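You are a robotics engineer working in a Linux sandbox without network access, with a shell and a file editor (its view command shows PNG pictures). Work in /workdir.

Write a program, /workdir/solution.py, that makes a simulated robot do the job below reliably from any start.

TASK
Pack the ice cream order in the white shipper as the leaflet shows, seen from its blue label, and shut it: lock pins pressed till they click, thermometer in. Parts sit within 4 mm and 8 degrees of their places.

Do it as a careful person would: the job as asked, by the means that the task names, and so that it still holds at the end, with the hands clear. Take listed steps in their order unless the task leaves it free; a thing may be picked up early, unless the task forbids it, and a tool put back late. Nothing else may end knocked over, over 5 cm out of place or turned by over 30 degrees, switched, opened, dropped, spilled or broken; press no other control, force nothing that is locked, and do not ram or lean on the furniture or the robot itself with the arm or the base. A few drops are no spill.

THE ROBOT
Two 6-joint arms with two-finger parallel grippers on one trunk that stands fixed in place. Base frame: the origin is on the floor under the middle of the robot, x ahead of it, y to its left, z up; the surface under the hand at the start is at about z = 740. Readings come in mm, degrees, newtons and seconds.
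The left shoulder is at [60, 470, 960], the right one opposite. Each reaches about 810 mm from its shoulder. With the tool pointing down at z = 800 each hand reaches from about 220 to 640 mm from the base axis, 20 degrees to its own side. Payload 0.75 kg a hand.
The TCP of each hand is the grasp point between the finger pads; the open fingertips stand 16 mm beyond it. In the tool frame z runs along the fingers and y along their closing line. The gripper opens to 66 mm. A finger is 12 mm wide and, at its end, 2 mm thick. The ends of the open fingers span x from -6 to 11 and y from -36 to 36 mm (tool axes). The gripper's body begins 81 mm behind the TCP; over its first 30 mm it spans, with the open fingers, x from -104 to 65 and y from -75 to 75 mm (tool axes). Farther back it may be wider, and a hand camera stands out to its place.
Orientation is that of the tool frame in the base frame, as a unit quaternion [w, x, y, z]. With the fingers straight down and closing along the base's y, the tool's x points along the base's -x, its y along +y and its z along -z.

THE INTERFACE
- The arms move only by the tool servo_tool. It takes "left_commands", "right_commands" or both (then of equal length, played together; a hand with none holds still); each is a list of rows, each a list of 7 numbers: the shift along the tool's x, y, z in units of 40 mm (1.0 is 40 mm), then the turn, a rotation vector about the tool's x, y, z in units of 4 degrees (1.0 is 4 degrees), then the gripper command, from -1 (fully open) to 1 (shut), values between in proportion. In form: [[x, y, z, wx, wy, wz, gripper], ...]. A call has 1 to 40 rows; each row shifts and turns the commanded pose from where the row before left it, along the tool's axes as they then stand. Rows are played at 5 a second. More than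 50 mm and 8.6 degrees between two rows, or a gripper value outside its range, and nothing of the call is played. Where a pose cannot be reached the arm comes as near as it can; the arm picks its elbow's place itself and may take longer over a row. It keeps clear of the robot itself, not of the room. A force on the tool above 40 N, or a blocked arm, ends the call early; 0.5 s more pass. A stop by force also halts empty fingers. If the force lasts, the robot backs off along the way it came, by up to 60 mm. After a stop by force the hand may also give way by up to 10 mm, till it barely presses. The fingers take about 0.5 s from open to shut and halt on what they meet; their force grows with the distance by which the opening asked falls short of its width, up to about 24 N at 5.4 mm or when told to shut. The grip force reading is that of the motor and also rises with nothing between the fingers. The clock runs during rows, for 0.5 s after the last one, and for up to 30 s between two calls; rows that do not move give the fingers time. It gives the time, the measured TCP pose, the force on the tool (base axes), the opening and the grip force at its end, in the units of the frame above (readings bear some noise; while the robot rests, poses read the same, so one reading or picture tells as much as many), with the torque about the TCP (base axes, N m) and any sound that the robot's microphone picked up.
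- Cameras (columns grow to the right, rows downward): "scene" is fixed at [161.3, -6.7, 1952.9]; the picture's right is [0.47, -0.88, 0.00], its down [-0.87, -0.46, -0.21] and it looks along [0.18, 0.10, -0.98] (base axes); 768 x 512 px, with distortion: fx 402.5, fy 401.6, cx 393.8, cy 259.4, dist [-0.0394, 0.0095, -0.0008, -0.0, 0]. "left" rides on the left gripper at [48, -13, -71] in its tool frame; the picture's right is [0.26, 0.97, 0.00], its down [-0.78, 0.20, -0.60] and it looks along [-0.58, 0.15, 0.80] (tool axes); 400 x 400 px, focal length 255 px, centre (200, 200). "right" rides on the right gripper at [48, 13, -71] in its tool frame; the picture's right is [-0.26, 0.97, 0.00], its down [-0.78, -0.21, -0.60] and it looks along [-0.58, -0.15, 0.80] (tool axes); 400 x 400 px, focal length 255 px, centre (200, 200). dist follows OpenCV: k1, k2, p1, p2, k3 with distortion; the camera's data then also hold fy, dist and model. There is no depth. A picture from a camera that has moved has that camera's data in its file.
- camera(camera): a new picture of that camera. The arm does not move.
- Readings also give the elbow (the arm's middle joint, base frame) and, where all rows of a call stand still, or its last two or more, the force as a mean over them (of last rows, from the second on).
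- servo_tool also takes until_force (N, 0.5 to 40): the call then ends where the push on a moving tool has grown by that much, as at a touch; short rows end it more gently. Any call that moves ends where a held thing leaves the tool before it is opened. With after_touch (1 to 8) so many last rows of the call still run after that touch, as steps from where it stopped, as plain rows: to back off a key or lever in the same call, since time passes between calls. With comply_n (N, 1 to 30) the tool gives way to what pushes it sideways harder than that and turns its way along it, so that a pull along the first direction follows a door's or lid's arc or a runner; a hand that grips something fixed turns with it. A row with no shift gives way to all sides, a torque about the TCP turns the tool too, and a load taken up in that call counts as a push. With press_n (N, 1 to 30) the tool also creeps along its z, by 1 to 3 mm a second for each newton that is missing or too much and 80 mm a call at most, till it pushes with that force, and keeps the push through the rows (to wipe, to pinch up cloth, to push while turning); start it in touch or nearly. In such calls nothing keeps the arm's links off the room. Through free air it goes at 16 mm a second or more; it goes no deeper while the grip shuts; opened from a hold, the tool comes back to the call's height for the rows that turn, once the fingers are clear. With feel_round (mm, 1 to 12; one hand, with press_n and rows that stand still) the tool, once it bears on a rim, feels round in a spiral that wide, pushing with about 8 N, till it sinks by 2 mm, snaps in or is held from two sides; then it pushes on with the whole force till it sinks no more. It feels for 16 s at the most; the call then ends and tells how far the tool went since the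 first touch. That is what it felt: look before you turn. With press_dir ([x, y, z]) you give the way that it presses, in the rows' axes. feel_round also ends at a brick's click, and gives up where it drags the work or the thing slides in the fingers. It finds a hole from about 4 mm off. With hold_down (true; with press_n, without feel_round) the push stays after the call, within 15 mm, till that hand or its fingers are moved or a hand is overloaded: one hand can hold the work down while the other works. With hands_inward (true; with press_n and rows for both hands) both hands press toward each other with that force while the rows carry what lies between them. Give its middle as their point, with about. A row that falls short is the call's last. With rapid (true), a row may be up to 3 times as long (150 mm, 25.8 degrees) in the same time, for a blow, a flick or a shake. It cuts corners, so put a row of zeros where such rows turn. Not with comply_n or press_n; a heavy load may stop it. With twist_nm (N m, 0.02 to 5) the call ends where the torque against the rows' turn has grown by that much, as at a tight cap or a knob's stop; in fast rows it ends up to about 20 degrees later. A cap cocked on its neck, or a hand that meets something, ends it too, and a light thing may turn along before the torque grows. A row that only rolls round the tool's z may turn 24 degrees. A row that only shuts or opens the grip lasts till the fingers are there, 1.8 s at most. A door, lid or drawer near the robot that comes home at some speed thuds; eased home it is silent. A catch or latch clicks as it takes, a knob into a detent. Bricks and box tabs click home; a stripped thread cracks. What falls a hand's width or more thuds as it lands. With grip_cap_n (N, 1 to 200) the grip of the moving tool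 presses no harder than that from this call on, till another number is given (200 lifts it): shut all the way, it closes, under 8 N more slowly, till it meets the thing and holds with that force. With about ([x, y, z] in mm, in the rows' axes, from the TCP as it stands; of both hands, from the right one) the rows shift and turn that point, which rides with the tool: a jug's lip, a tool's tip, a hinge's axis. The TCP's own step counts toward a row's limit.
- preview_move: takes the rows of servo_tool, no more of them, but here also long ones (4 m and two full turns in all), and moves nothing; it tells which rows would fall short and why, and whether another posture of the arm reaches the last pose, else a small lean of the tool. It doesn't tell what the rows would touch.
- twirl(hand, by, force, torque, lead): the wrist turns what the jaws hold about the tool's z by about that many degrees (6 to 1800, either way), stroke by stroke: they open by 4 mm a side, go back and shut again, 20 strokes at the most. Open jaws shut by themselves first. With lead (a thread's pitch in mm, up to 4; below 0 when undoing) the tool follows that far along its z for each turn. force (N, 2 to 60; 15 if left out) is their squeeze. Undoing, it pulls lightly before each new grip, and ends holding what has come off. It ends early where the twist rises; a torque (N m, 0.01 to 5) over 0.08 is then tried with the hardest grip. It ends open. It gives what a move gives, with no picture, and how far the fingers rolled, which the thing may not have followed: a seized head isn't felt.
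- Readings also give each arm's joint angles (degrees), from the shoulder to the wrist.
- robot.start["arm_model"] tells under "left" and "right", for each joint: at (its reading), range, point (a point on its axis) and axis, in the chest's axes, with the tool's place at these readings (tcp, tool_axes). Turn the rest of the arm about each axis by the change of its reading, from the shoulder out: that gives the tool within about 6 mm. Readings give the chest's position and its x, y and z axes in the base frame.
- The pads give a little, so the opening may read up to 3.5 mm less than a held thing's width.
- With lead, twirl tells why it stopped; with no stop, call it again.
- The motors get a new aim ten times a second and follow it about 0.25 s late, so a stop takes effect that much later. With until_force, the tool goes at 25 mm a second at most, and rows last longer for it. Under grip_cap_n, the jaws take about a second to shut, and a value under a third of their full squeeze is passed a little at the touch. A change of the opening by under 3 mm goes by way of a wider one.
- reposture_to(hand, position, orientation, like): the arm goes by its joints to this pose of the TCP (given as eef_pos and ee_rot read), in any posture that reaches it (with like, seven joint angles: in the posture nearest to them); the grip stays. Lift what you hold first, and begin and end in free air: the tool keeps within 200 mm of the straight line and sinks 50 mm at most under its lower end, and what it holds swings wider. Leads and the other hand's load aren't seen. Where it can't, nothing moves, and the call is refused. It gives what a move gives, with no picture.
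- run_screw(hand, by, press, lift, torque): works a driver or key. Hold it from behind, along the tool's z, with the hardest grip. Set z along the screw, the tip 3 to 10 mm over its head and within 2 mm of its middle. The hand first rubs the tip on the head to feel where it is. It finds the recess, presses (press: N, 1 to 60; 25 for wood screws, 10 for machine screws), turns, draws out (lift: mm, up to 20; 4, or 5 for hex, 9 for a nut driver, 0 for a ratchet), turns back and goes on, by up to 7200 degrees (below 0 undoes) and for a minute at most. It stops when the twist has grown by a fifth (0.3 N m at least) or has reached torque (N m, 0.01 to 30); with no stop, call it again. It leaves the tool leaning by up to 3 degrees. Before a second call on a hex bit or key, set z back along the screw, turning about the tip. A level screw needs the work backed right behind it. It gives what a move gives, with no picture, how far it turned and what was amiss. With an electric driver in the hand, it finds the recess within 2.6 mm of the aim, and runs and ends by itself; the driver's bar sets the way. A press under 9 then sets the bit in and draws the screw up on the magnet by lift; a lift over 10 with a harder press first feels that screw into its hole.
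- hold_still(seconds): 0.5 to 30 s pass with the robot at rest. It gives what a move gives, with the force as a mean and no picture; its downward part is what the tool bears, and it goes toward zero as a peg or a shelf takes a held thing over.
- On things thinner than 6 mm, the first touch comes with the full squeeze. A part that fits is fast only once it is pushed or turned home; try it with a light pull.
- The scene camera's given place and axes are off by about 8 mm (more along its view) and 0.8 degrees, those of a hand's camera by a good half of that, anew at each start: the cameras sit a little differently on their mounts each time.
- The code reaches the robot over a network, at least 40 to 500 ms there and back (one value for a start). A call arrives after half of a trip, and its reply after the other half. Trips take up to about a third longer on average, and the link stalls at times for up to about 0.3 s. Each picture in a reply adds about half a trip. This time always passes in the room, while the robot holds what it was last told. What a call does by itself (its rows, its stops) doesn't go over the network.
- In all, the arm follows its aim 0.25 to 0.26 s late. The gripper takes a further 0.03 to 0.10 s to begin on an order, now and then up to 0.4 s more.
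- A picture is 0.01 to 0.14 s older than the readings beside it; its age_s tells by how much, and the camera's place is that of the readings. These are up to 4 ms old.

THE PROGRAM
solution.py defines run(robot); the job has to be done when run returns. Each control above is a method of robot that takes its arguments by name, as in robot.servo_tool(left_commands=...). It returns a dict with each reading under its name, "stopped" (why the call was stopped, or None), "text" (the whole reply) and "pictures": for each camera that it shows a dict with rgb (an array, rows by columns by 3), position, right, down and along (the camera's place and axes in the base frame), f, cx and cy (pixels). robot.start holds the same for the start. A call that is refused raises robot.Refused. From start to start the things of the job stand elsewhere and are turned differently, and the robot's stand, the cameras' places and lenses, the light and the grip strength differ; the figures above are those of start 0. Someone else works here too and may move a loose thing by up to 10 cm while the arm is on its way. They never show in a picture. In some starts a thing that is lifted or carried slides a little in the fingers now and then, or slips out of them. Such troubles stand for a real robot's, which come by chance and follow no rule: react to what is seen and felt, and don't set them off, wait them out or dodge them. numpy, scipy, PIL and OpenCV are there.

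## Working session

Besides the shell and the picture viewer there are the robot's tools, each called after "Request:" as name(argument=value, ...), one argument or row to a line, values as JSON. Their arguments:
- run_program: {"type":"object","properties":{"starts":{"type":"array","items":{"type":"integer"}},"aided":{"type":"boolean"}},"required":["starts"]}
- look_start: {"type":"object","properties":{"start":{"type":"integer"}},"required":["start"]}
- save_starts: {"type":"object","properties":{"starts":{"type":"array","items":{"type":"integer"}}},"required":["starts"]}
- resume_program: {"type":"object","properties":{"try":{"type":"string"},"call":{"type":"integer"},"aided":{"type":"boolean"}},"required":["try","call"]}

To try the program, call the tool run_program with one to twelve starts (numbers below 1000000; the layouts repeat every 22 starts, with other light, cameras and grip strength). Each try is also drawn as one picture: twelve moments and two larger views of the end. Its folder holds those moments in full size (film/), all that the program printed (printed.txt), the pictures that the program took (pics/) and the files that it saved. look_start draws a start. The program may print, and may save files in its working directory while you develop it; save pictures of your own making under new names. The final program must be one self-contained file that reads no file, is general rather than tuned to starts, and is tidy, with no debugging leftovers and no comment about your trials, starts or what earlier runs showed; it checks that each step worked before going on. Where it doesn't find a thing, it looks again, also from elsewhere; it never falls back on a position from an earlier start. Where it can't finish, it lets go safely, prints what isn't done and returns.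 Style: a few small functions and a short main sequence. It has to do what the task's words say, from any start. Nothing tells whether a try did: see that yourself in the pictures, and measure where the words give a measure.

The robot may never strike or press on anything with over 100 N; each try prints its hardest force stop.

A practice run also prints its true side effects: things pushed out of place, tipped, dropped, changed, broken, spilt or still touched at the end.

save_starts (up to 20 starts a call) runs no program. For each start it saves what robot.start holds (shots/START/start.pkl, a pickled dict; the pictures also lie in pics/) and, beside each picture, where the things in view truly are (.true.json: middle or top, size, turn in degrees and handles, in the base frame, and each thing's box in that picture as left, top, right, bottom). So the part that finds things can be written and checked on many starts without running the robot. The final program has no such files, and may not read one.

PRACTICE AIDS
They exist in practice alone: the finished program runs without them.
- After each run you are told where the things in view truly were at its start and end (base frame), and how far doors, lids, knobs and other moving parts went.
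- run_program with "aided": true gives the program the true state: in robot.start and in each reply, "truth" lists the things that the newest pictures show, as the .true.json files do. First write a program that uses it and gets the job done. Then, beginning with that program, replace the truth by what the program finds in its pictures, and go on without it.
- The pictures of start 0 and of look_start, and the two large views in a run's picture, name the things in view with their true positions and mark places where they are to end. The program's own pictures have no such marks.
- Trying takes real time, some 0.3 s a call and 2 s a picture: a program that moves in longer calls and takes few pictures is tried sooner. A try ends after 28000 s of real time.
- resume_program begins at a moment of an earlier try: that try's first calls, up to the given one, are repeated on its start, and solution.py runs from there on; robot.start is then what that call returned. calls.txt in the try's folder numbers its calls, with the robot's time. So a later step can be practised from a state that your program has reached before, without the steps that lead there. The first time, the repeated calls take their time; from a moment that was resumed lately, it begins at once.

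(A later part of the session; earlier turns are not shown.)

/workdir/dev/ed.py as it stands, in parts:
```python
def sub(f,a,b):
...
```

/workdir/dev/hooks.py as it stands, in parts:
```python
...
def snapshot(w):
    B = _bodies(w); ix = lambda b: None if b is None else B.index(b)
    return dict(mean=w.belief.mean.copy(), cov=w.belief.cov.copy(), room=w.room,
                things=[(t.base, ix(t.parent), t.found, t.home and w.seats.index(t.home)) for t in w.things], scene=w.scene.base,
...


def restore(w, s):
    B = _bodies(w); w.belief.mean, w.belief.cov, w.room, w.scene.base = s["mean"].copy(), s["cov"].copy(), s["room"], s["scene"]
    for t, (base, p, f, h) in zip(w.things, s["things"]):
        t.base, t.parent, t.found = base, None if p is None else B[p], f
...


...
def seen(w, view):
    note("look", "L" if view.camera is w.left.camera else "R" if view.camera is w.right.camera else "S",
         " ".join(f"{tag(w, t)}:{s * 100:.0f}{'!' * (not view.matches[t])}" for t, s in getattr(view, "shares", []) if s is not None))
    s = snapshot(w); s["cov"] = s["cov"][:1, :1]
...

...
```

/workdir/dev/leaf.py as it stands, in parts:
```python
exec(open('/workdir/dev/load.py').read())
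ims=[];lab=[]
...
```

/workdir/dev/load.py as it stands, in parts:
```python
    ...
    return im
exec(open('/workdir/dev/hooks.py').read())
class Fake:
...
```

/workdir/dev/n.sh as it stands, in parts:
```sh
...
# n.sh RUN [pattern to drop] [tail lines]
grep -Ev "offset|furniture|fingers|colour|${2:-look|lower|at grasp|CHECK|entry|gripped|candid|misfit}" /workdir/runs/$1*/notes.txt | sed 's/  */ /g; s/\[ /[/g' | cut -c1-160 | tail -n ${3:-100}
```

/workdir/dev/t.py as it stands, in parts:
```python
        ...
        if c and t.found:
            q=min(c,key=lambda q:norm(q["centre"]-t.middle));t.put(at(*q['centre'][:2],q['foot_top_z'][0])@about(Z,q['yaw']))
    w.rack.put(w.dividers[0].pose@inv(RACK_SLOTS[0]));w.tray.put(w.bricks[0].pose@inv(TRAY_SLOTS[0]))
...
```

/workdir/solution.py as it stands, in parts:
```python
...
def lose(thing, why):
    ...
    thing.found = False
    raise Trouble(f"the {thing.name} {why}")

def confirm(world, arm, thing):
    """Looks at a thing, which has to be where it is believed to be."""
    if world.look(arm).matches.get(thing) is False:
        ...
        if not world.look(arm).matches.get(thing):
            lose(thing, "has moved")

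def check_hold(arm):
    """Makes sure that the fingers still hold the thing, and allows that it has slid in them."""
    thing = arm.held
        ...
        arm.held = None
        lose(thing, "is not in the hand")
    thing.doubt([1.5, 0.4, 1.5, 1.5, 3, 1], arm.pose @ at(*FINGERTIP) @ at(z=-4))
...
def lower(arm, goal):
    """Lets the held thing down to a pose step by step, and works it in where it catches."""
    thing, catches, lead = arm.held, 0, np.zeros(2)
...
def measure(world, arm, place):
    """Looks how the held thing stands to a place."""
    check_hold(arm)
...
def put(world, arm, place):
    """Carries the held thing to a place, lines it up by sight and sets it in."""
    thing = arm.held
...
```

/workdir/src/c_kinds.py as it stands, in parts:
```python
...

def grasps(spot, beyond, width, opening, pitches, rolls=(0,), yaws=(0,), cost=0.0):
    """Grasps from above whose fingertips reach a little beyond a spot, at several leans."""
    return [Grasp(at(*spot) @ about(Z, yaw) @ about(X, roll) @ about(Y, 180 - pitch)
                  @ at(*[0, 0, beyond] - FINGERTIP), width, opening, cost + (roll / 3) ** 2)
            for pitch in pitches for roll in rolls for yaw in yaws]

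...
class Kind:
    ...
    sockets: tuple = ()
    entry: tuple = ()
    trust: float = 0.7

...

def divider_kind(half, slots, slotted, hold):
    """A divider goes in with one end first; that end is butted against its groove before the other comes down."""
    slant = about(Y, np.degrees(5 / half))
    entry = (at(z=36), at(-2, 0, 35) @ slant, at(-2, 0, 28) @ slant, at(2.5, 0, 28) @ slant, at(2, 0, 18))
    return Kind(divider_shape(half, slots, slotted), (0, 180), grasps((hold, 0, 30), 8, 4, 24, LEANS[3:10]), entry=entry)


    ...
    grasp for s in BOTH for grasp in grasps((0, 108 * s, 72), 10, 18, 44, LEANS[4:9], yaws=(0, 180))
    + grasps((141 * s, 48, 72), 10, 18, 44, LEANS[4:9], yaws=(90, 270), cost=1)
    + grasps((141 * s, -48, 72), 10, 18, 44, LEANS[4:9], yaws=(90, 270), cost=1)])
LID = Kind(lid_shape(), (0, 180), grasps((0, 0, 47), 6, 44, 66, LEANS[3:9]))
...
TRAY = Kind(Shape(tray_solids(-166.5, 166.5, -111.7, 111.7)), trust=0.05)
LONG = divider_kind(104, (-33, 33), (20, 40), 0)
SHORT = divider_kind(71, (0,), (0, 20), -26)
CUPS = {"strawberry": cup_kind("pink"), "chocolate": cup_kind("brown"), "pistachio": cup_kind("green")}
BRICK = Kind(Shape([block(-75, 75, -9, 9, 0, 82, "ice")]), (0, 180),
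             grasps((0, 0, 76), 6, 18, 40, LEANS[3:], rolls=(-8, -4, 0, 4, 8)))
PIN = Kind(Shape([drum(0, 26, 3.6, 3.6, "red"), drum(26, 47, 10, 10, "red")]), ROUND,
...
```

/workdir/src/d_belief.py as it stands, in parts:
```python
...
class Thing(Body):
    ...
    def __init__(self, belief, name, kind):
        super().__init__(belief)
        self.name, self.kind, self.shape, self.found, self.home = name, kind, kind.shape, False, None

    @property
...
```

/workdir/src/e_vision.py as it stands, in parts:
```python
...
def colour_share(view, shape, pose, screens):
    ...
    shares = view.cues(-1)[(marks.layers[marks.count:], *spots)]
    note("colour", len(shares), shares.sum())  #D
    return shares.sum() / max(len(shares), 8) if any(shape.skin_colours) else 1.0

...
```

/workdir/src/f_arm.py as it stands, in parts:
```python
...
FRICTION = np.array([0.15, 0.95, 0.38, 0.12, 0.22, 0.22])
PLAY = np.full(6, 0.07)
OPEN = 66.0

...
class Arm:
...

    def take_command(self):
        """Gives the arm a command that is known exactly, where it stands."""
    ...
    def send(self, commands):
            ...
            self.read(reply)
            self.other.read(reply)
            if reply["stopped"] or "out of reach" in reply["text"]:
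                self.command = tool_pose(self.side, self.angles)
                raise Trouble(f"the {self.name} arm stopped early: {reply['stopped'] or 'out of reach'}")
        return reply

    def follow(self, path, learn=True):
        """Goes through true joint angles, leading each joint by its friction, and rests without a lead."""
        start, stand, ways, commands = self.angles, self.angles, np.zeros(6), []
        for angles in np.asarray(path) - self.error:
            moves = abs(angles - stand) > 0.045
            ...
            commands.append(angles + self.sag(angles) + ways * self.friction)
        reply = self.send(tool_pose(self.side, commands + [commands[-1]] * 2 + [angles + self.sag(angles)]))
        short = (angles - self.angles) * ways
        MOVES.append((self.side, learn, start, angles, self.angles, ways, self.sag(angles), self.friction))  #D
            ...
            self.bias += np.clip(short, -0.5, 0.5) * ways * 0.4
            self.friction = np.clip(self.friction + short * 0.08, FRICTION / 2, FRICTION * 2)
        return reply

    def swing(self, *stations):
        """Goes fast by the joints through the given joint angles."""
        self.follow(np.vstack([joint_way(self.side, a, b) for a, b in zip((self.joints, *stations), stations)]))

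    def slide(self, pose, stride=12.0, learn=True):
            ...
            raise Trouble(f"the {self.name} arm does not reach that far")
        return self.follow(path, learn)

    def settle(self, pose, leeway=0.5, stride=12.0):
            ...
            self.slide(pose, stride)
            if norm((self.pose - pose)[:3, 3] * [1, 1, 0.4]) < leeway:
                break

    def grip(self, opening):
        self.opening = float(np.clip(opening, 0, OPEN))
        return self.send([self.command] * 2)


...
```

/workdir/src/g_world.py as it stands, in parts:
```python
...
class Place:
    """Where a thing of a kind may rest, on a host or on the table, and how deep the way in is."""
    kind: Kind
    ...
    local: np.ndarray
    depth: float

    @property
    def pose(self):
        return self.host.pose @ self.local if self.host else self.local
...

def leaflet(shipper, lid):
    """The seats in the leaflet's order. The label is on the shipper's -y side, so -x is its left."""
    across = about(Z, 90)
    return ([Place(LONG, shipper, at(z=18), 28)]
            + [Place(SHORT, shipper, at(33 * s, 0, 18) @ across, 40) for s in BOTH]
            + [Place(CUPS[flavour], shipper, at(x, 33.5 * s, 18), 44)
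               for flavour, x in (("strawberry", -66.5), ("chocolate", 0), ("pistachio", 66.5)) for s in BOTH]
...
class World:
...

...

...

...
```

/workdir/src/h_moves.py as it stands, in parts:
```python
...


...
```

View /workdir/tmp/a.png

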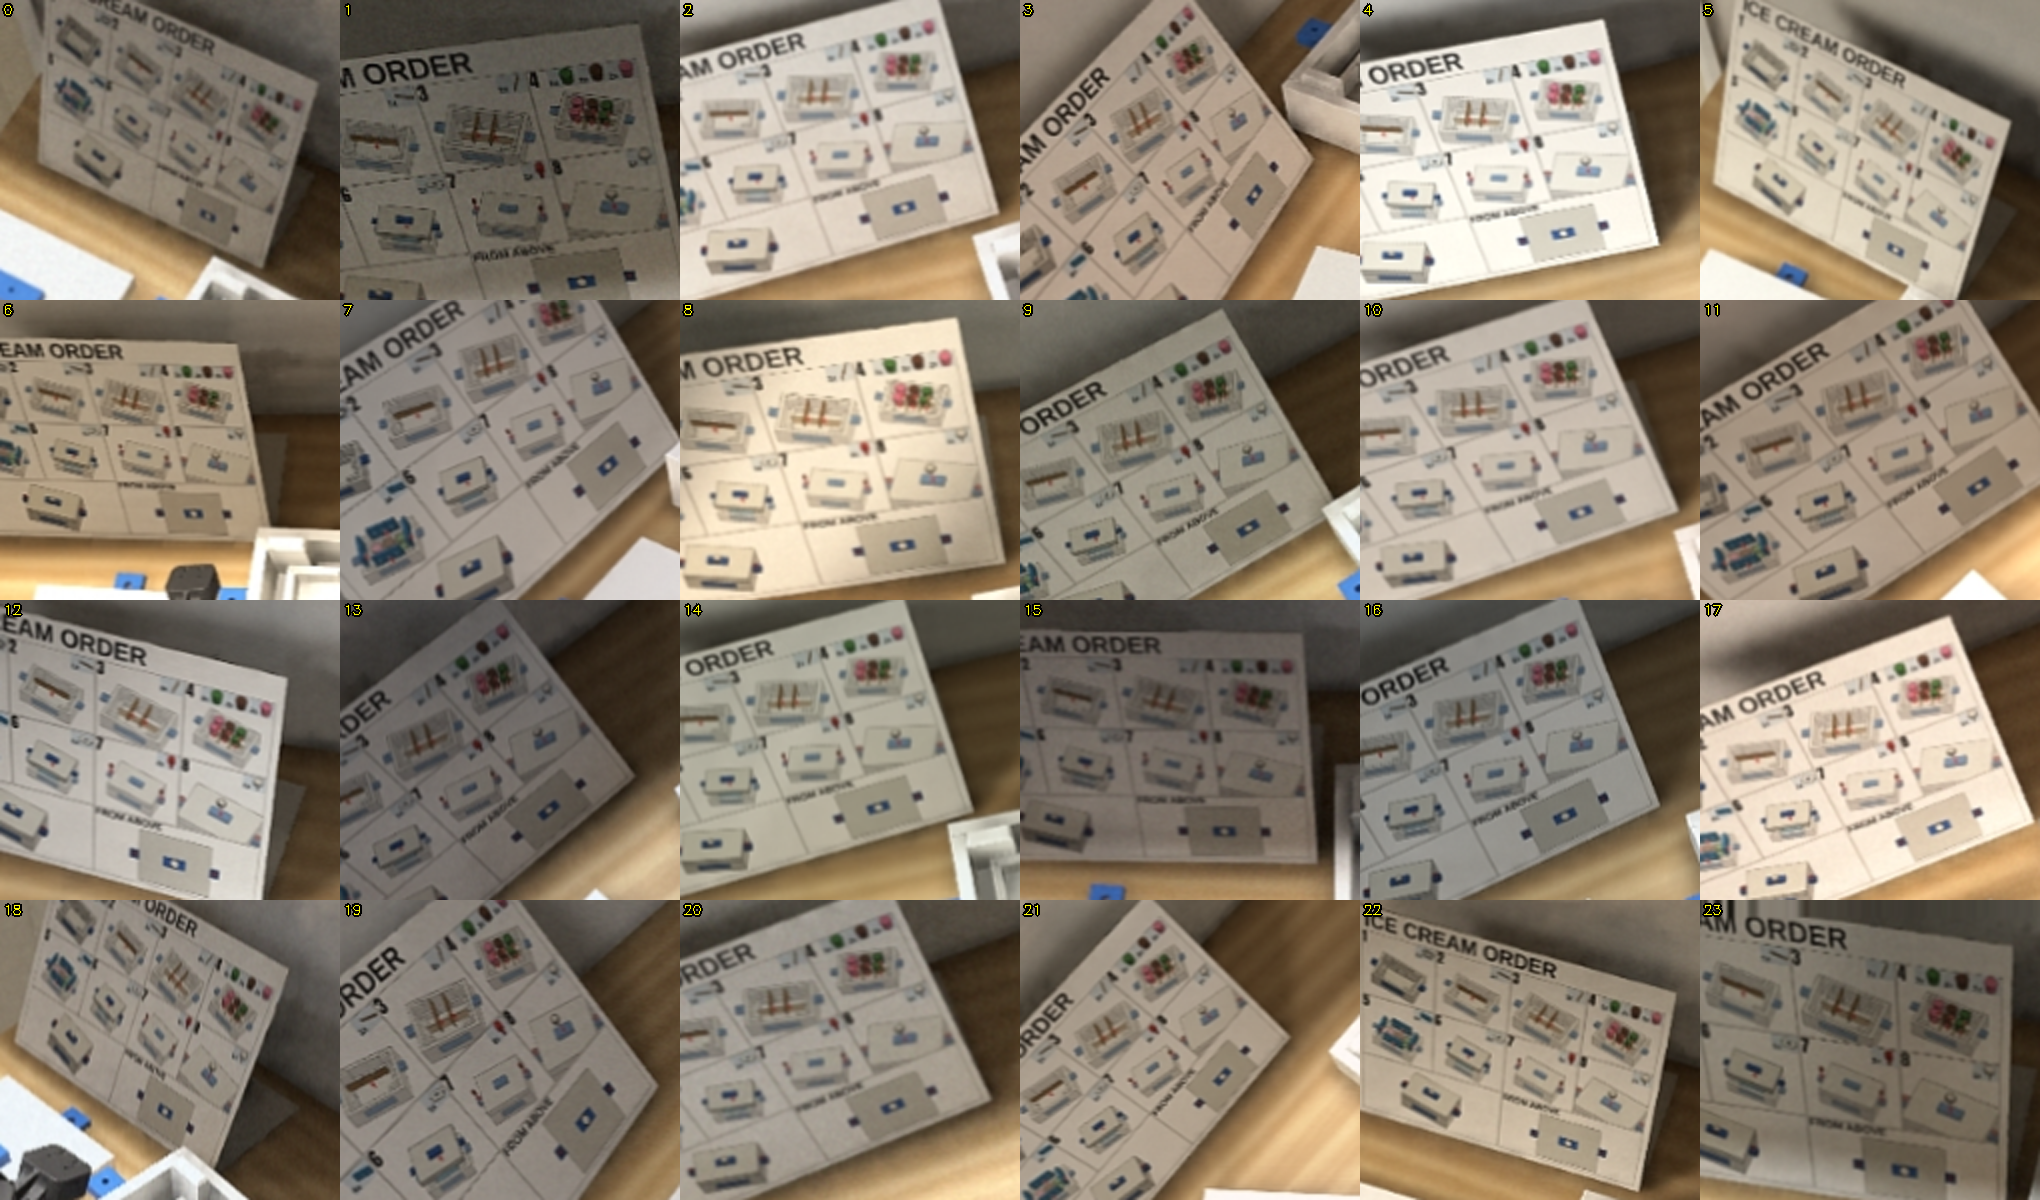

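```bash
cd /workdir && cat dev/ed.py
python - <<'EOF'
exec(open('dev/ed.py').read())
# ---- kinds
sub('c','''def grasps(spot, beyond, width, opening, pitches, rolls=(0,), yaws=(0,), cost=0.0):
    """Grasps from above whose fingertips reach a little beyond a spot, at several leans."""
    return [Grasp(at(*spot) @ about(Z, yaw) @ about(X, roll) @ about(Y, 180 - pitch)
                  @ at(*[0, 0, beyond] - FINGERTIP), width, opening, cost + (roll / 3) ** 2)
            for pitch in pitches for roll in rolls for yaw in yaws]''','''def grasps(spot, beyond, width, opening, leans, yaws=(0,), cost=0.0):
    """Grasps from above whose fingertips reach a little beyond a spot, at several leans."""
    return [Grasp(at(*spot) @ about(Z, yaw) @ about(Y, 180 - lean) @ at(*[0, 0, beyond] - FINGERTIP),
                  width, opening, cost) for lean in leans for yaw in yaws]''')
sub('c','''    entry: tuple = ()
''','')
sub('c','''def divider_kind(half, slots, slotted, hold):
    """A divider goes in with one end first; that end is butted against its groove before the other comes down."""
    slant = about(Y, np.degrees(5 / half))
    entry = (at(z=36), at(-2, 0, 35) @ slant, at(-2, 0, 28) @ slant, at(2.5, 0, 28) @ slant, at(2, 0, 18))
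    return Kind(divider_shape(half, slots, slotted), (0, 180), grasps((hold, 0, 30), 8, 4, 24, LEANS[3:10]), entry=entry)
''','''def divider_kind(shape, hold, sockets):
    return Kind(shape, (0, 180), grasps((hold, 0, 30), 8, 4, 24, LEANS[3:10]), sockets=sockets)
''')
sub('c','''    + grasps((141 * s, 48, 72), 10, 18, 44, LEANS[4:9], yaws=(90, 270), cost=1)
    + grasps((141 * s, -48, 72), 10, 18, 44, LEANS[4:9], yaws=(90, 270), cost=1)])''','''    + grasps((141 * s, 48, 72), 10, 18, 44, LEANS[4:9], yaws=(90, 270))
    + grasps((141 * s, -48, 72), 10, 18, 44, LEANS[4:9], yaws=(90, 270))])''')
sub('c','''LONG = divider_kind(104, (-33, 33), (20, 40), 0)
SHORT = divider_kind(71, (0,), (0, 20), -26)''','''LONG = divider_kind(divider_shape(104, (-33, 33), (20, 40)), 0, RACK_SLOTS[:1])
SHORT = divider_kind(divider_shape(71, (0,), (0, 20)), -26, RACK_SLOTS[1:])''')
sub('c','''BRICK = Kind(Shape([block(-75, 75, -9, 9, 0, 82, "ice")]), (0, 180),
             grasps((0, 0, 76), 6, 18, 40, LEANS[3:], rolls=(-8, -4, 0, 4, 8)))''','''BRICK = Kind(Shape([block(-74.6, 74.6, -8.6, 8.6, 0.4, 81.6, "ice")]), (0, 180),
             [grasp for x in (0, -15, -30, -45) for grasp in grasps((x, 0, 76), 6, 18, 40, LEANS[3:], cost=x * x / 250)])''')
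# ---- belief
sub('d','''        self.name, self.kind, self.shape, self.found, self.home = name, kind, kind.shape, False, None
''','''        self.name, self.kind, self.shape = name, kind, kind.shape
        self.found, self.clicked, self.home = False, False, None
''')
# ---- arm
sub('f','''PLAY = np.full(6, 0.07)
''','''GIVE = np.array([0.35, 0.27, 0.18, 0.5, 0.45, 1.0])  # degrees for each N m
PLAY = np.full(6, 0.07)
''')
sub('f','''    def take_command(self):''','''    def bearing(self, push):
        """How far the command must lead the joints to push down with so many newtons."""
        twists = self.twists()[:, self.offset].T
        rises = (twists[:, :3] + np.cross(twists[:, 3:], carry(self.pose, FINGERTIP)))[:, Z]
        return -GIVE * push * np.degrees(rises) / 1000

    def take_command(self):''')
sub('f','''            self.other.read(reply)
''','''            self.other.read(reply)
            if self.held and "snap" in str(reply.get("heard")):
                self.held.clicked = True
''')
sub('f','''    def follow(self, path, learn=True):''','''    def follow(self, path, learn=True, push=0.0):''')
sub('f','''        reply = self.send(tool_pose(self.side, commands + [commands[-1]] * 2 + [angles + self.sag(angles)]))
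''','''        commands += [commands[-1]] * 2 + [angles + self.sag(angles)]
        self.send(tool_pose(self.side, commands + self.bearing(push)))
''')
sub('f','''            self.friction = np.clip(self.friction + short * 0.08, FRICTION / 2, FRICTION * 2)
        return reply

    def swing(self, *stations):
        """Goes fast by the joints through the given joint angles."""
        self.follow(np.vstack([joint_way(self.side, a, b) for a, b in zip((self.joints, *stations), stations)]))
''','''            self.friction = np.clip(self.friction + short * 0.08, FRICTION / 2, FRICTION * 2)
''')
sub('f','''        return self.follow(path, learn)
''','''        self.follow(path, learn)
''')
sub('f','''            if norm((self.pose - pose)[:3, 3] * [1, 1, 0.4]) < leeway:
                break
''','''            miss = (self.pose - pose)[:3, 3]
            if norm(miss) > 9:
                raise Trouble(f"something is in the {self.name} hand's way")
            if norm(miss * [1, 1, 0.4]) < leeway:
                break
''')
sub('f','''        return self.send([self.command] * 2)
''','''        self.send([self.command] * 2)
''')
sub('f',''' or 'out of reach'}")
        return reply
''',''' or 'out of reach'}")
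''')
sub('f','''        start, stand, ways, commands = self.angles, self.angles, np.zeros(6), []
''','''        stand, ways, commands = self.angles, np.zeros(6), []
        start = self.angles  #D
''')
# ---- world
sub('g','''    """Where a thing of a kind may rest, on a host or on the table, and how deep the way in is."""''','''    """Where a thing of a kind may rest, on a host or on the table, with the depth and stations of the way in."""''')
sub('g','''    depth: float

''','''    depth: float
    entry: tuple = ()

''')
sub('g','''def leaflet(shipper, lid):''','''def divider_entry(kind):
    """A divider goes in with one end first; that end is butted against its groove before the other comes down."""
    slant = about(Y, np.degrees(5 / kind.shape.high[X]))
    return at(z=44), at(-2, 0, 35) @ slant, at(-2, 0, 28) @ slant, at(2.5, 0, 28) @ slant, at(2, 0, 18)


# A brick passes the shipper's rim on the inside, then follows the wall down past the inner frame.
BRICK_ENTRY = at(0, -2, 84), at(0, -2, 57), at(0, 1.3, 21)


def leaflet(shipper, lid):''')
sub('g','''    across = about(Z, 90)
    return ([Place(LONG, shipper, at(z=18), 28)]
            + [Place(SHORT, shipper, at(33 * s, 0, 18) @ across, 40) for s in BOTH]''','''    return ([Place(LONG, shipper, at(z=18), 40, divider_entry(LONG))]
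            + [Place(SHORT, shipper, at(33 * s, 0, 18) @ about(Z, 90), 40, divider_entry(SHORT)) for s in BOTH]''')
sub('g','''            + [Place(BRICK, shipper, at(0, 88.5 * s, 18), 79) for s in BOTH]
            + [Place(BRICK, shipper, at(121.5 * s, 0, 18) @ across, 79) for s in BOTH]
''','''            + [Place(BRICK, shipper, about(Z, yaw) @ at(0, y, 18), 79, BRICK_ENTRY)
               for yaw, y in ((0, 88.5), (180, 88.5), (-90, 121.5), (90, 121.5))]
''')
sub('g','''        self.seats, self.room = leaflet(self.shipper, self.lid), None
''','''        self.seats = leaflet(self.shipper, self.lid)
        self.room, self.berth, self.reserved = None, None, []
''')
sub('g','''    def parts(self, *but):''','''    def open_seats(self):
        return [seat for seat in self.seats if all(thing.home is not seat for thing in self.things)]

    def parts(self, *but):''')
sub('g','''        view.shares = getattr(view, "shares", []) + [(thing, share)]  #D
''','''        view.shares = getattr(view, "shares", []) + [(thing, share, share is not None and share < MATCH and colour_share(view, thing.shape, thing.pose, self.parts(thing)))]  #D
''')
sub('e','''    note("colour", len(shares), shares.sum())  #D
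''','')
sub('dev/hooks.py','''{'!' * (not view.matches[t])}" for t, s in''','''{('!%.0f' % (c * 100)) * (not view.matches[t])}" for t, s, c in''')
sub('dev/load.py','''for t, s in getattr''','''for t, s, c in getattr''')
sub('dev/hooks.py','''room=w.room,''','''room=w.room, berth=w.berth and w.berth.local, clicked=[t.clicked for t in w.things],''')
sub('dev/hooks.py','''    for t, (base, p, f, h) in zip''','''    w.berth = None if s.get("berth") is None else Place(SHIPPER, None, s["berth"], 0)
    for t, c in zip(w.things, s.get("clicked", [])): t.clicked = c
    for t, (base, p, f, h) in zip''')
# ---- moves
sub('h','''    excess = norm(wrist[:2]) - np.sqrt(600.5 ** 2 - wrist[Z] ** 2)
    return at(*-unit(wrist[:2]) * max(excess, 0)) @ pose
''','''    excess = norm(wrist[..., :2], axis=-1, keepdims=True) - np.sqrt(600.5 ** 2 - wrist[..., Z:] ** 2)
    pose[..., :2, 3] -= unit(wrist[..., :2]) * np.maximum(excess, 0)
    return pose


def holding(arm, pose):
    """The tool's pose that gives the held thing a pose; at the end of the arm's reach the thing leans a little."""
    tool, foot = pose @ inv(arm.held.local), pose[:3, 3]
    wrist = carry(tool, [0, 0, -HAND])
    homeward = SHOULDER * [1, arm.side, 1] - wrist
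    axis = np.cross(wrist - foot, unit(homeward))
    lean = min(np.degrees(max(norm(homeward) - 599, 0) / norm(axis)), 6)
    return raised(arm, to_pose(np.r_[foot, unit(axis) * lean]) @ at(*-foot) @ tool, 0)
''')
sub('h','''    for level in TABLE + np.arange(20, 300, 15):''','''    for level in TABLE + np.arange(20 if arm.held else 110, 300, 15):''')
EOF
cat > src/j_plan.py <<'EOF'
# ---------------------------------------------------------------- choosing grasps and places

HOP = 4.0


def effort(arm, kind, choices, poses, lift):
    """Tool poses for each pose, spin and grasp, and the strain of holding and lifting there."""
    tools = poses[..., None, None, :, :] @ about(Z, kind.spins)[:, None] @ [grasp.pose for grasp in choices]
    lifted = raised(arm, tools, lift)
    drawn = norm((lifted - tools)[..., :2, 3], axis=-1)
    lean = np.degrees(np.arccos(np.clip(-tools[..., Z, Z], -1, 1)))
    costs = (sum(strain(arm, solve_joints(arm.side, ends)) for ends in (tools, lifted)) / 2
             + np.square(lean / 35) + drawn / 3 + [grasp.cost / 2 for grasp in choices])
    return tools, np.where((lean < 56) & (drawn < 16), costs, np.inf)


def options(arm, kind, choices, pose, lift, terrain, opening):
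    """The cost of each spin and grasp for holding a thing at a pose, with the hand's room counted in."""
    tools, costs = effort(arm, kind, choices, pose, lift)
    usable = np.isfinite(costs)
    fingers, palm = carry(tools[usable], finger_points(opening)), carry(tools[usable], PALM_POINTS)
    for points, margin, gap, cost in ((fingers, 1, -3, np.inf), (fingers, 1, 1, 6), (fingers, 4, 1, 1.5),
                                      (fingers, 9, 1, 0.7), (palm, 16, 4, np.inf), (palm, 22, 14, 1)):
        costs[usable] += np.where(terrain.gap(points, margin) < gap, cost, 0)
    return costs


def taking(arm, thing, pose, terrain):
    choices = thing.kind.grasps
    return options(arm, thing.kind, choices, pose, 30, terrain, choices[0].opening)


def leaving(arm, choices, place, terrain):
    return options(arm, place.kind, choices, place.pose, place.depth + 5, terrain, choices[0].width + 6)


def free_places(world, thing, arms):
    """Places to set a thing aside, those first that the arms reach best."""
    kind, terrain = thing.kind, Terrain(world.parts(thing) + world.reserved)
    places = [Place(kind, world.rack, socket, thing.shape.solids[0].corners[:, Z].max()) for socket in kind.sockets]
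    places = [place for place in places if terrain.gap(carry(place.pose, [thing.shape.bulk]), 9) > 0]
    spots = grid(*(np.arange(low + 30, high - 30, 15) for low, high in zip(*world.room)))
    spots = spots[np.argsort(sum(np.square(norm(spots - SHOULDER[:2] * [1, arm.side], axis=1) - 430) for arm in arms))]
    heights = terrain.height(spots)
    level = (heights < TABLE + 10) & (terrain.height(spots, 22) < heights + 2)
    turns = about(Z, yaws_for(kind, kind.stances[0], 30)) @ kind.stances[0] if kind not in (PIN, LONG, SHORT) else []
    for (x, y), height in zip(spots[level], heights[level]):
        for pose in at(x, y, height) @ np.reshape(turns, (-1, 4, 4)):
            points = carry(pose, thing.shape.points[::3])
            inside = (points[:, :2] > world.room[0]).all() and (points[:, :2] < world.room[1]).all()
            if inside and terrain.height(points, 12).max() < height + 2 < terrain.height(points).min() + 4:
                places.append(Place(kind, None, pose, 0))
        if len(places) > 80:
            break
    return places


def plan(world, thing, place):
    """The arm, the grasp and the target of the next move: to the place or, if need be, to one between."""
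    terrain, kind = world.terrain(thing), thing.kind
    starts = {arm: taking(arm, thing, thing.pose, terrain) for arm in world.arms}
    ends = {arm: leaving(arm, kind.grasps, place, terrain).min(0) for arm in world.arms}
    moves = [(starts[arm] + ends[arm], arm, place) for arm in world.arms]
    giver, taker = (min(world.arms, key=lambda arm: costs[arm].min()) for costs in (starts, ends))
    if min(move[0].min() for move in moves) > starts[giver].min() + ends[taker].min() + HOP:
        for stage in free_places(world, thing, (giver, taker)):
            onward = (taking(taker, thing, stage.pose, terrain) + ends[taker]).min() + HOP
            moves.append((starts[giver] + leaving(giver, kind.grasps, stage, terrain).min(0) + onward, giver, stage))
    costs, arm, target = min(moves, key=lambda move: move[0].min())
    note("plan", thing.name, arm.name, costs.min(), "direct" if target is place else to_step(target.pose))  #D
    return arm, cheapest_grasp(thing, costs), target


def cheapest_grasp(thing, costs):
    if not np.isfinite(costs.min()):
        raise Trouble(f"the {thing.name} cannot be grasped as it lies")
    spin, index = np.unravel_index(costs.argmin(), costs.shape)
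    grasp = thing.kind.grasps[index]
    return Grasp(about(Z, thing.kind.spins[spin]) @ grasp.pose, grasp.width, grasp.opening, 0)


EOF
cat > src/k_skills.py <<'EOF'
# ---------------------------------------------------------------- picking up and putting down

def stand_off(arm, pose):
    return raised(arm, pose @ at(z=-30), 35)


def lose(thing, why):
    thing.put(thing.pose)
    thing.found, thing.home = False, None
    raise Trouble(f"the {thing.name} {why}")


def confirm(world, arm, thing):
    """Looks at a thing, which has to be where it is believed to be."""
    if world.look(arm).matches.get(thing) is False:
        thing.loosen(8, 3, 0 if thing in (world.shipper, world.rack) else 3)
        if not world.look(arm).matches.get(thing):
            lose(thing, "has moved")


def check_hold(arm):
    """Makes sure that the fingers still hold the thing, and allows that it has slid in them."""
    thing = arm.held
    if not -3.9 < arm.width - arm.grasp.width < 3 or arm.width < 0.6:
        arm.held = None
        lose(thing, "is not in the hand")
    thing.doubt([1.5, 0.15, 1.5, 0.4, 3, 0.25], arm.pose @ at(*FINGERTIP) @ at(z=-4))


def seize(world, arm, thing, grasp):
    """Closes the hand on a thing, and looks at it twice on the way."""
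    arm.opening = OPEN
    travel(world, arm, stand_off(arm, thing.pose @ grasp.pose))
    thing.loosen(2, 1)
    confirm(world, arm, thing)
    arm.opening = grasp.opening
    arm.slide(raised(arm, thing.pose @ grasp.pose, 28))
    thing.loosen(1, 0.5)
    confirm(world, arm, thing)
    arm.settle(raised(arm, thing.pose @ grasp.pose, 0), 1.2, 8)
    note("at grasp", to_step(inv(thing.pose @ grasp.pose) @ arm.pose), arm.joints)  #D
    arm.grip(grasp.width + 8)
    arm.grip(0)
    note("gripped", arm.width)  #D


def withdraw(arm):
    """Opens a little and draws the hand clear."""
    arm.grip(arm.width + 9)
    arm.held = None
    arm.slide(raised(arm, arm.pose, 26), 6)
    arm.slide(stand_off(arm, arm.pose), 20)
    arm.grip(OPEN)


def pick(world, arm, thing, grasp):
    seize(world, arm, thing, grasp)
    tip = grasp.pose @ at(*FINGERTIP)
    slip = to_step(inv(thing.pose @ tip) @ arm.pose @ at(*FINGERTIP)) * [1, 0, 1, 0, 1, 0]
    thing.put(arm.pose @ at(*FINGERTIP) @ inv(tip @ to_pose(slip)), arm)
    thing.doubt([0, 0.3, 0, 0.8, 0, 0.5], arm.pose @ at(*FINGERTIP))
    arm.held, arm.grasp, thing.home, thing.clicked = thing, grasp, None, False
    check_hold(arm)
    arm.slide(raised(arm, arm.pose, 18), 5)
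    check_hold(arm)


def witness(world, arm):
    """Has the other arm look at what this one holds, from the side and slantwise to the fingers' closing line."""
    def dislike(sights, _=None):
        return 14 * abs(sights[..., Z] + 0.6) + 4 * abs(abs(unit(sights[..., :2]) @ arm.pose[:2, Y]) - 0.65)

    other, point = arm.other, (arm.held.middle + arm.held.pose[:3, 3]) / 2
    sight = point - other.camera.pose[:3, 3]
    aside = norm(unit(sight) - other.pose[:3, :3] @ unit(FOCUS - other.camera.local[:3, 3]))
    if aside < 0.2 and norm(sight) < 400 and dislike(unit(sight)) < 2.5:
        return world.look(other)
    return look_at(world, other, point, 290, dislike)


def measure(world, arm, place, again=False):
    """Looks how the held thing stands to a place."""
    check_hold(arm)
    if not place.host:
        world.look(arm)
        return
    place.host.loosen(2, 1)
    view = world.look(arm.other) if again else witness(world, arm)
    if view and view.matches.get(arm.held) is False:
        arm.held.doubt([4, 0.5, 4, 2, 10, 1], arm.pose @ at(*FINGERTIP))
        world.look(arm.other)
    confirm(world, arm, place.host)


def wiggle(arm, pose, size, push):
    """Bears down with the held thing while circling and twisting it about a pose."""
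    beat = np.arange(1, 29) * np.pi / 3.5
    swell = size * np.sin(beat / 8)
    poses = pose @ at(swell * np.cos(beat), swell * np.sin(beat)) @ about(Z, 0.4 * swell * np.sin(0.6 * beat))
    arm.follow([solve_joints(arm.side, holding(arm, pose)) for pose in poses], False, push)


def lower(arm, goal):
    """Lets the held thing down to a pose step by step, and works it in where it catches."""
    thing, catches, lead = arm.held, 0, np.zeros(2)
    while catches < 4:
        height = (thing.pose - goal)[Z, 3]
        aim = height - 9 if height > 11 else 0
        arm.slide(holding(arm, at(*lead, aim) @ goal), 3.5, learn=False)
        *astray, left = (thing.pose - goal)[:3, 3]
        note("lower", to_step(inv(goal) @ thing.pose))  #D
        if left < 3 and not aim:
            return True
        if left < aim + 2:
            lead = np.clip(lead - 0.5 * np.array(astray), -1.5, 1.5)
        elif left > (height + aim) / 2:
            catches += 1
            wiggle(arm, at(z=left) @ goal, 1 + catches, 2 + 2 * catches)
            note("wiggled", to_step(inv(goal) @ thing.pose))  #D
    return False


def press_home(arm):
    """Presses the held pin down ever harder till it clicks."""
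    for push in (6, 9, 12, 15, 18, 22, 26):
        if not arm.held.clicked:
            arm.follow([solve_joints(arm.side, raised(arm, arm.pose, -depth)) for depth in (1, 2, 2)], False, push)
            note("pressed", push, to_step(arm.held.pose))  #D
    arm.follow([arm.joints], False)
    return arm.held.clicked


def set_in(world, arm, place, spin):
    """Takes the held thing along the way into a place; tells whether it got there."""
    thing = arm.held
    stations = [place.pose @ station @ spin for station in place.entry] or [at(z=place.depth + 5) @ place.pose @ spin]
    arm.settle(holding(arm, stations[0]), 1.0)
    note("over", to_step(inv(stations[0]) @ thing.pose), "in hand", to_step(thing.local @ arm.grasp.pose), arm.joints.round())  #D
    if not all(lower(arm, station) for station in stations[1:]):
        return False
    if place.entry:
        measure(world, arm, place, again=True)
        note("entered", to_step(inv(place.pose @ spin) @ thing.pose))  #D
        if abs(thing.pose[Z, X]) > 0.028 and thing.kind is not BRICK:
            return False
    if thing.kind is PIN and place in world.seats:
        return lower(arm, at(z=7.5) @ place.pose @ spin) and press_home(arm)
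    return lower(arm, at(z=-1) @ place.pose @ spin)


def release(world, arm, host):
    """Lets go of the held thing and looks how it has come to rest."""
    thing = arm.held
    check_hold(arm)
    thing.put(thing.pose, host)
    thing.loosen(2, 2, 1)
    withdraw(arm)
    if host:
        host.loosen(2, 1)
    world.look(arm.other)
    confirm(world, arm, thing)


def spins_at(world, arm, place):
    """The cost of each spin for setting the held thing down in a place."""
    hold = Grasp(inv(arm.held.local), arm.grasp.width, arm.grasp.opening, 0)
    return leaving(arm, [hold, arm.grasp], place, world.terrain()).min(1)


def put(world, arm, place):
    """Carries the held thing to a place, lines it up by sight and sets it in."""
    costs = spins_at(world, arm, place)
    if not np.isfinite(costs.min()):
        raise Trouble(f"the {arm.held.name} cannot be set down as it is held")
    spin = about(Z, arm.held.kind.spins[costs.argmin()])

    def over(height):
        return holding(arm, at(z=place.depth + height) @ place.pose @ spin)

    travel(world, arm, over(22))
    for _ in range(5):
        measure(world, arm, place)
        arm.slide(over(12))
        measure(world, arm, place, again=True)
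        if set_in(world, arm, place, spin):
            return release(world, arm, place.host)
        arm.slide(over(22), 6)
    raise Trouble(f"the {arm.held.name} does not go in")


def sits(world, thing, place):
    distance, angle = place.misfit(thing.pose)
    note("misfit", thing.name, distance, angle)  #D
    if place not in world.seats:
        return distance < 8
    return distance < 3.3 and angle < 6 and (thing.clicked or thing.kind is not PIN)


def bring(world, thing, place):
    """Gets a thing to a place, in several moves if need be."""
    for _ in range(5):
        if sits(world, thing, place):
            return
        checkpoint(world, thing.name)  #D
        arm, grasp, target = plan(world, thing, place)
        pick(world, arm, thing, grasp)
        put(world, arm, target)
    raise Trouble(f"the {thing.name} does not stay in its place")


EOF
cat > src/l_drag.py <<'EOF'
# ---------------------------------------------------------------- pulling the shipper within reach

BACK = 740.0  # the table beyond this is left to the leaflet


def flat_poses(spots):
    """Poses on the table for rows of x, y and yaw."""
    return at(spots[..., 0], spots[..., 1], TABLE) @ about(Z, spots[..., 2])


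def packing_cost(world, poses):
    """How hard it would be to fill the open seats with the shipper at each pose."""
    total = np.zeros(len(poses))
    for seat in world.open_seats():
        if seat.kind.spins != ROUND:
            choices = [grasp for grasp in seat.kind.grasps if carry(seat.local @ grasp.pose, PALM_POINTS)[:, Z].min() > 101]
            total += np.minimum(np.min([effort(arm, seat.kind, choices, poses @ seat.local, seat.depth + 5)[1].min((1, 2))
                                        + (arm is world.right and seat.kind is not BRICK) * 20
                                        for arm in world.arms], 0), 30)
    return total


def drag_route(world, movable):
    """Poses along a free way to where the shipper is easiest to pack; none if it stands well enough."""
    pose, terrain = world.shipper.pose, world.terrain(world.shipper, *movable)
    start = np.r_[pose[:2, 3], to_step(pose)[5]]
    rim = SHIPPER.shape.points[(SHIPPER.shape.points[:, Z] < 1) | (abs(SHIPPER.shape.points[:, X]) > 187)][::3]

    def free(spots, margin):
        points = carry(flat_poses(spots), rim)
        trodden = (abs(carry(inv(pose), points)[..., :2]) < SHIPPER.shape.high[:2] + 12).all(-1)
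        allowed = (points[..., X] > world.room[0][X]) & (points[..., X] < BACK) & (points[..., Y] < world.room[1][Y])
        return ((terrain.height(points, margin) == TABLE) & (trodden | allowed)).all(-1)

    def cost(spots):
        return packing_cost(world, flat_poses(spots)) + norm((spots - start) / [150, 150, 60], axis=1)

    goals = start[None]
    for spread in ([90, 90, 60], [25, 25, 8], [8, 12, 3], [3, 6, 1]):
        tries = goals[RANDOM.integers(len(goals), size=12000)] + RANDOM.normal(0, spread, (12000, 3))
        tries = tries[free(tries, 5)][:1000]
        tries = np.vstack([goals, tries[np.argsort(tries[:, X])[:400]]])
        goals = tries[np.argsort(cost(tries))[:10]]
    note("berth", start, cost(start[None]), goals[0], cost(goals[:1]))  #D
    shares = np.linspace(0, 1, 13)[1:, None]
    for margin, goal in itertools.product((4, 0), goals[cost(goals) < cost(start[None]) - 2]):
        middles = (start + goal) / 2 + RANDOM.normal(0, [30, 30, 20], (600, 1, 3)) * np.linspace(0, 1, 600)[:, None, None]
        routes = np.concatenate([start + shares * (middles - start), middles + shares * (goal - middles)], 1)
        routes = routes[free(routes, margin).all(1)]
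        if len(routes):
            middle, end = flat_poses(routes[0, [11, 23]])
            return [*between(pose, middle, 20, 7), *between(middle, end, 20, 7)]
    return []


def drag(world, route):
    """Slides the shipper by its wall along the route, as far as one grasp will take it."""
    shipper, poses = world.shipper, np.array([world.shipper.pose, *route])
    corners = carry(poses, SHIPPER.shape.corners[:4])
    holds = carry(poses[1:], [grasp.pose[:3, 3] for grasp in SHIPPER.grasps])
    twists = abs(np.cross(corners[1:, None] - holds[:, :, None], unit(np.diff(corners, axis=0))[:, None])[..., Z].mean(2))
    strains = {arm: taking(arm, shipper, poses, world.terrain(shipper)) for arm in world.arms}
    count = max(np.isfinite(np.maximum.accumulate(costs)).sum(0).max() for costs in strains.values())
    if count < 2:
        raise Trouble("the shipper is out of reach")
    costs = {arm: strains[arm][:count].max(0) + twists[:count - 1].mean(0) / 40 for arm in world.arms}
    arm = min(costs, key=lambda arm: costs[arm].min())
    seize(world, arm, shipper, cheapest_grasp(shipper, costs[arm]))
    tool = at(z=1.5) @ arm.pose
    for pose in [*poses[1:count], poses[count - 1]]:
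        tool = pose @ inv(shipper.pose) @ tool
        arm.slide(raised(arm, tool, 0), 5, learn=False)
        shipper.put(pose)
        shipper.loosen(5, 3)
        confirm(world, arm, shipper)
        note("dragged", to_step(inv(pose) @ shipper.pose), to_step(inv(tool) @ arm.pose), arm.width)  #D
        if abs(arm.width - 18) > 7 or norm((arm.pose - tool)[:3, 3]) > 12:
            break
    withdraw(arm)
    shipper.loosen(3, 1.5)
    confirm(world, arm, shipper)


def draw_near(world):
    """Pulls the shipper closer if the arms could not pack it where it is; small things in its way go aside first."""
    for _ in range(5):
        if world.berth and max(world.berth.misfit(world.shipper.pose)) < 6:
            return
        small = [thing for thing in world.cups + world.pins + [world.thermometer] if not thing.home]
        route = drag_route(world, small + [thing for thing in world.things if thing.home])
        if not route:
            break
        world.reserved = [(SHIPPER.shape, pose) for pose in route]
        swept = Terrain(world.reserved)
        for thing in small:
            if thing.parent is not world.rack and swept.height(carry(thing.pose, thing.shape.corners), 10).max() > TABLE:
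                bring(world, thing, free_places(world, thing, world.arms)[0])
        world.reserved = []
        checkpoint(world, "drag")  #D
        drag(world, route)
    world.berth = Place(SHIPPER, None, world.shipper.pose, 0)


EOF
cat > src/z_main.py <<'EOF'
# ---------------------------------------------------------------- the job

def set_aside(world, arm):
    """Puts what an arm holds down in a free place."""
    places = free_places(world, arm.held, [arm])[:30]
    if not places:
        raise Trouble(f"there is no room to set the {arm.held.name} down")
    put(world, arm, min(places, key=lambda place: spins_at(world, arm, place).min()))


def recover(world):
    """Sets things straight after a mishap: the hands clear and empty, and everything found."""
    for arm in world.arms:
        if not arm.held and arm.opening < OPEN:
            withdraw(arm)
    for thing in world.things:
        if not thing.found:
            find_again(world, thing)
    for arm in world.arms:
        if arm.held:
            set_aside(world, arm)


def fill(world, seat):
    """Puts a part in its seat, and tries anew after a mishap."""
    for _ in range(6):
        try:
            recover(world)
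            draw_near(world)
            spare = [thing for thing in world.things if thing.kind is seat.kind and not thing.home]
            thing = max(spare, key=lambda thing: thing.middle[Y])
            bring(world, thing, seat)
            thing.home = seat
            verdict(world, thing, seat)  #D
            return
        except Trouble as trouble:
            print(f"Mishap: {trouble}.")
            note("MISHAP", trouble)  #D
            checkpoint(world, "mishap")  #D
    raise Trouble("one step went wrong too often")


def run(robot):
    robot = Logged(robot)  #D
    world = World(robot)
    resume(robot, world)  #D
    try:
        if world.room is None:  #D
          survey(world)
        while world.open_seats():
            fill(world, world.open_seats()[0])
    except Trouble as trouble:
        print(trouble)
        note("TROUBLE", trouble)  #D
    for arm in world.arms:
        step_back(world, arm)
    finish(world)  #D
EOF
cat > dev/ideal.py <<'EOF'
# world built from the truth of a saved start
exec(open('/workdir/dev/load.py').read())
def ideal(s):
    class R: start=pickle.load(open(f'/workdir/shots/{s}/start.pkl','rb'))
    w=World(R);T=json.load(open(f'/workdir/shots/{s}/pics/000_scene.true.json'))['things'];used=[]
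    for t in w.things:
        c=[q for q in T if all(k in q["name"] for k in t.name.split()) and q not in used]
        if c:
            q=c[0];used.append(q);t.put(at(*q['centre'][:2],q['foot_top_z'][0])@about(Z,q['yaw']));t.found=True
    w.rack.put(w.dividers[0].pose@inv(RACK_SLOTS[0]));w.tray.put(w.bricks[0].pose@inv(TRAY_SLOTS[0]));w.rack.found=w.tray.found=True
    corners = np.vstack([carry(thing.pose, thing.shape.corners) for thing in w.things[:4]])[:, :2]
    w.room = corners.min(0), corners.max(0)
    return w
EOF
cat > dev/tdrag.py <<'EOF'
exec(open('/workdir/dev/ideal.py').read())
for s in map(int,sys.argv[1:] or range(22)):
    w=ideal(s);t0=time.time();print(s,end=' ')
    r=drag_route(w,w.cups+w.pins+[w.thermometer]);dt=time.time()-t0
    if r: w.shipper.put(r[-1])
    ter=w.terrain(w.thermometer)
    print('   ',len(r),'%.0fs'%dt,'seats',np.array([min(leaving(a,p.kind.grasps,p,ter).min() for a in w.arms) for p in w.seats[:-1]]).round(1),'bricks',np.array([min(taking(a,b,b.pose,w.terrain(b)).min() for a in w.arms) for b in w.bricks]).round(1))
EOF
python dev/tdrag.py | sed 's/  */ /g'
```

```text
def sub(f,a,b):
    import glob
    f=glob.glob(f'/workdir/src/{f}_*.py')[0] if len(f)==1 else f
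    s=open(f).read();assert s.count(a)==1,(f,s.count(a),a);open(f,'w').write(s.replace(a,b))
0 [0 0s] berth [557. 171. -91.] [31.9] [505.62 191.72 -89.58] [2.29]
 4 4s seats [0.1 0.1 0. 0. 0. 0. 0. 0.1 0. 0.9 0.1 0.5 0. 0.1 0.3 0. ] bricks [0.5 0.1 0. 0. ]
1 [0 0s] berth [669. 174. 0.] [125.94] [558.31 232.79 91.52] [5.95]
 0 9s seats [inf inf inf 0.1 0.4 0.8 1.4 5.4 inf 0.8 3.5 inf 0.3 1.8 inf 0. ] bricks [2.1 0.9 0.4 0.2]
2 [0 0s] berth [559. 189. -88.] [5.64] [510.39 228.44 -87.22] [1.76]
 4 4s seats [0.2 0.1 0. 0. 0. 0. 0. 0.1 0. 0.6 0.1 0.2 0. 0.2 0.3 0. ] bricks [0.5 0.1 0. 0. ]
3 [0 0s] berth [636. 161. -1.] [65.78] [511.48 230.61 -86.91] [3.06]
 13 4s seats [0.2 0.1 0. 0. 0. 0. 0. 0.1 0. 0.6 0.1 0.2 0. 0.2 0.3 0. ] bricks [0.5 0.1 0. 0. ]
4 [0 0s] berth [700. 170. 172.] [155.15] [569.86 274.78 96.7 ] [5.09]
 0 10s seats [inf inf inf inf inf 2.6 3.4 0.8 0.4 3.9 1.3 0.9 inf inf 0. inf] bricks [2.1 0.9 0.4 0.2]
5 [0 0s] berth [590. 214. -92.] [32.18] [559.29 232.89 -88.18] [4.49]
 2 3s seats [0.2 0. 0. 0. 0. 0.1 0. 0.3 0. 3.2 0.1 0.5 0. 0.2 0.6 0. ] bricks [2.1 0.9 0.4 0.2]
6 [0 0s] berth [617. 314. -93.] [31.54] [569.68 325.96 -83.88] [3.47]
 4 3s seats [0.2 0. 0. 0. 0. 0. 0. 0.1 0. 2.3 0.2 0.2 0. 0.2 0.3 0. ] bricks [1.6 3.9 2.1 0.9]
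7 [0 0s] berth [528. 278. -93.] [1.82] [511.84 281.06 -87.15] [1.14]
 0 3s seats [0.2 0. 0. 0. 0. 0. 0. 0. 0. 1.1 0.2 0.1 0. 0.2 0.1 0. ] bricks [1.7 1. 0.5 0.1]
8 [0 0s] berth [597. 223. -86.] [32.68] [570.01 271.46 -83.44] [3.87]
 4 3s seats [0.2 0. 0. 0. 0. 0.1 0. 0.1 0. 2.5 0.1 0.5 0. 0.2 0.4 0. ] bricks [2.1 0.9 0.4 0.2]
9 [0 0s] berth [570. 188. -88.] [11.48] [508.4 250.36 -87.81] [1.76]
 6 3s seats [0.2 0. 0. 0. 0. 0. 0. 0. 0. 0.4 0.1 0.2 0. 0.2 0.1 0. ] bricks [0.5 0.1 0. 0. ]
10 [0 0s] berth [547. 162. -89.] [5.71] [508.22 182.01 -88.6 ] [2.41]
 4 3s seats [0.1 0.1 0. 0. 0. 0. 0. 0.1 0. 1.1 0.1 0.5 0. 0.1 0.4 0. ] bricks [0.6 0.3 0.1 0. ]
11 [0 0s] berth [600. 205. -90.] [33.29] [571.04 273.96 -82.91] [3.96]
 4 3s seats [0.2 0. 0. 0. 0. 0.1 0. 0.1 0. 2.4 0.1 0.5 0. 0.2 0.4 0. ] bricks [2.1 0.9 0.4 0.2]
12 [0 0s] berth [590. 318. -93.] [30.93] [569.14 325.37 -84.16] [3.33]
 2 3s seats [0.2 0. 0. 0. 0. 0. 0. 0.1 0. 2.3 0.2 0.1 0. 0.2 0.3 0. ] bricks [1.6 3.9 2.1 0.9]
13 [0 0s] berth [535. 262. -93.] [2.44] [509.35 274.47 -88.18] [1.21]
 0 3s seats [0.2 0. 0. 0. 0. 0. 0. 0.1 0. 1.6 0.2 0.1 0. 0.2 0.1 0. ] bricks [1.7 1. 0.5 0.1]
14 [0 0s] berth [610. 225. -93.] [33.26] [570.06 281.3 -82.76] [3.76]
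 4 3s seats [0.2 0. 0. 0. 0. 0.1 0. 0.1 0. 2.2 0.1 0.4 0. 0.2 0.3 0. ] bricks [2.2 1. 0.5 0.4]
15 [0 0s] berth [697. 211. 2.] [154.32] [574.07 306.9 -79.08] [4.66]
 0 10s seats [inf inf inf 0.2 0.7 0.9 2.3 inf inf 0.8 4.1 inf 0.4 inf inf 0. ] bricks [2.1 0.9 0.4 0.2]
16 [0 0s] berth [531. 62. -94.] [33.35] [514.57 93.84 -86.03] [4.33]
 2 3s seats [0.2 0.2 0.1 0.1 0. 0.3 0. 0.7 0.5 2.3 0.1 1. 0. 0.2 0.3 0. ] bricks [0. 0. 0. 0.]
17 [0 0s] berth [531. 264. -87.] [1.61] [510.75 275.44 -87.58] [1.16]
 0 3s seats [0.2 0. 0. 0. 0. 0. 0. 0.1 0. 0.9 0.1 0.2 0. 0.2 0.2 0. ] bricks [1.7 1. 0.5 0.1]
18 [0 0s] berth [607. 238. -95.] [32.74] [555.95 274.48 -89.34] [3.84]
 4 3s seats [0.2 0. 0. 0. 0. 0. 0. 0.1 0. 2.6 0.2 0.2 0. 0.2 0.3 0. ] bricks [2.1 0.9 0.4 0.2]
19 [0 0s] berth [585. 207. -92.] [32.09] [561.18 260.6 -87.23] [4.15]
 4 3s seats [0.2 0. 0. 0. 0. 0.1 0. 0.1 0. 2.7 0.2 0.4 0. 0.2 0.3 0. ] bricks [2.1 0.9 0.4 0.2]
20 [0 0s] berth [679. 175. -8.] [125.73] [577.68 301.58 -77.73] [4.57]
 11 9s seats [0.2 0.1 0. 0. 0. 0. 0. 0.1 0. 2. 0.1 0.5 0. 0.2 0.4 0. ] bricks [2.1 0.9 0.4 0.2]
21 [0 0s] berth [531. 170. -90.] [3.8] [504.69 215.36 -89.94] [1.74]
 4 4s seats [0.2 0.1 0. 0. 0. 0. 0. 0.1 0. 0.7 0.1 0.2 0. 0.2 0.3 0. ] bricks [0.5 0.2 0.1 0. ]
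```

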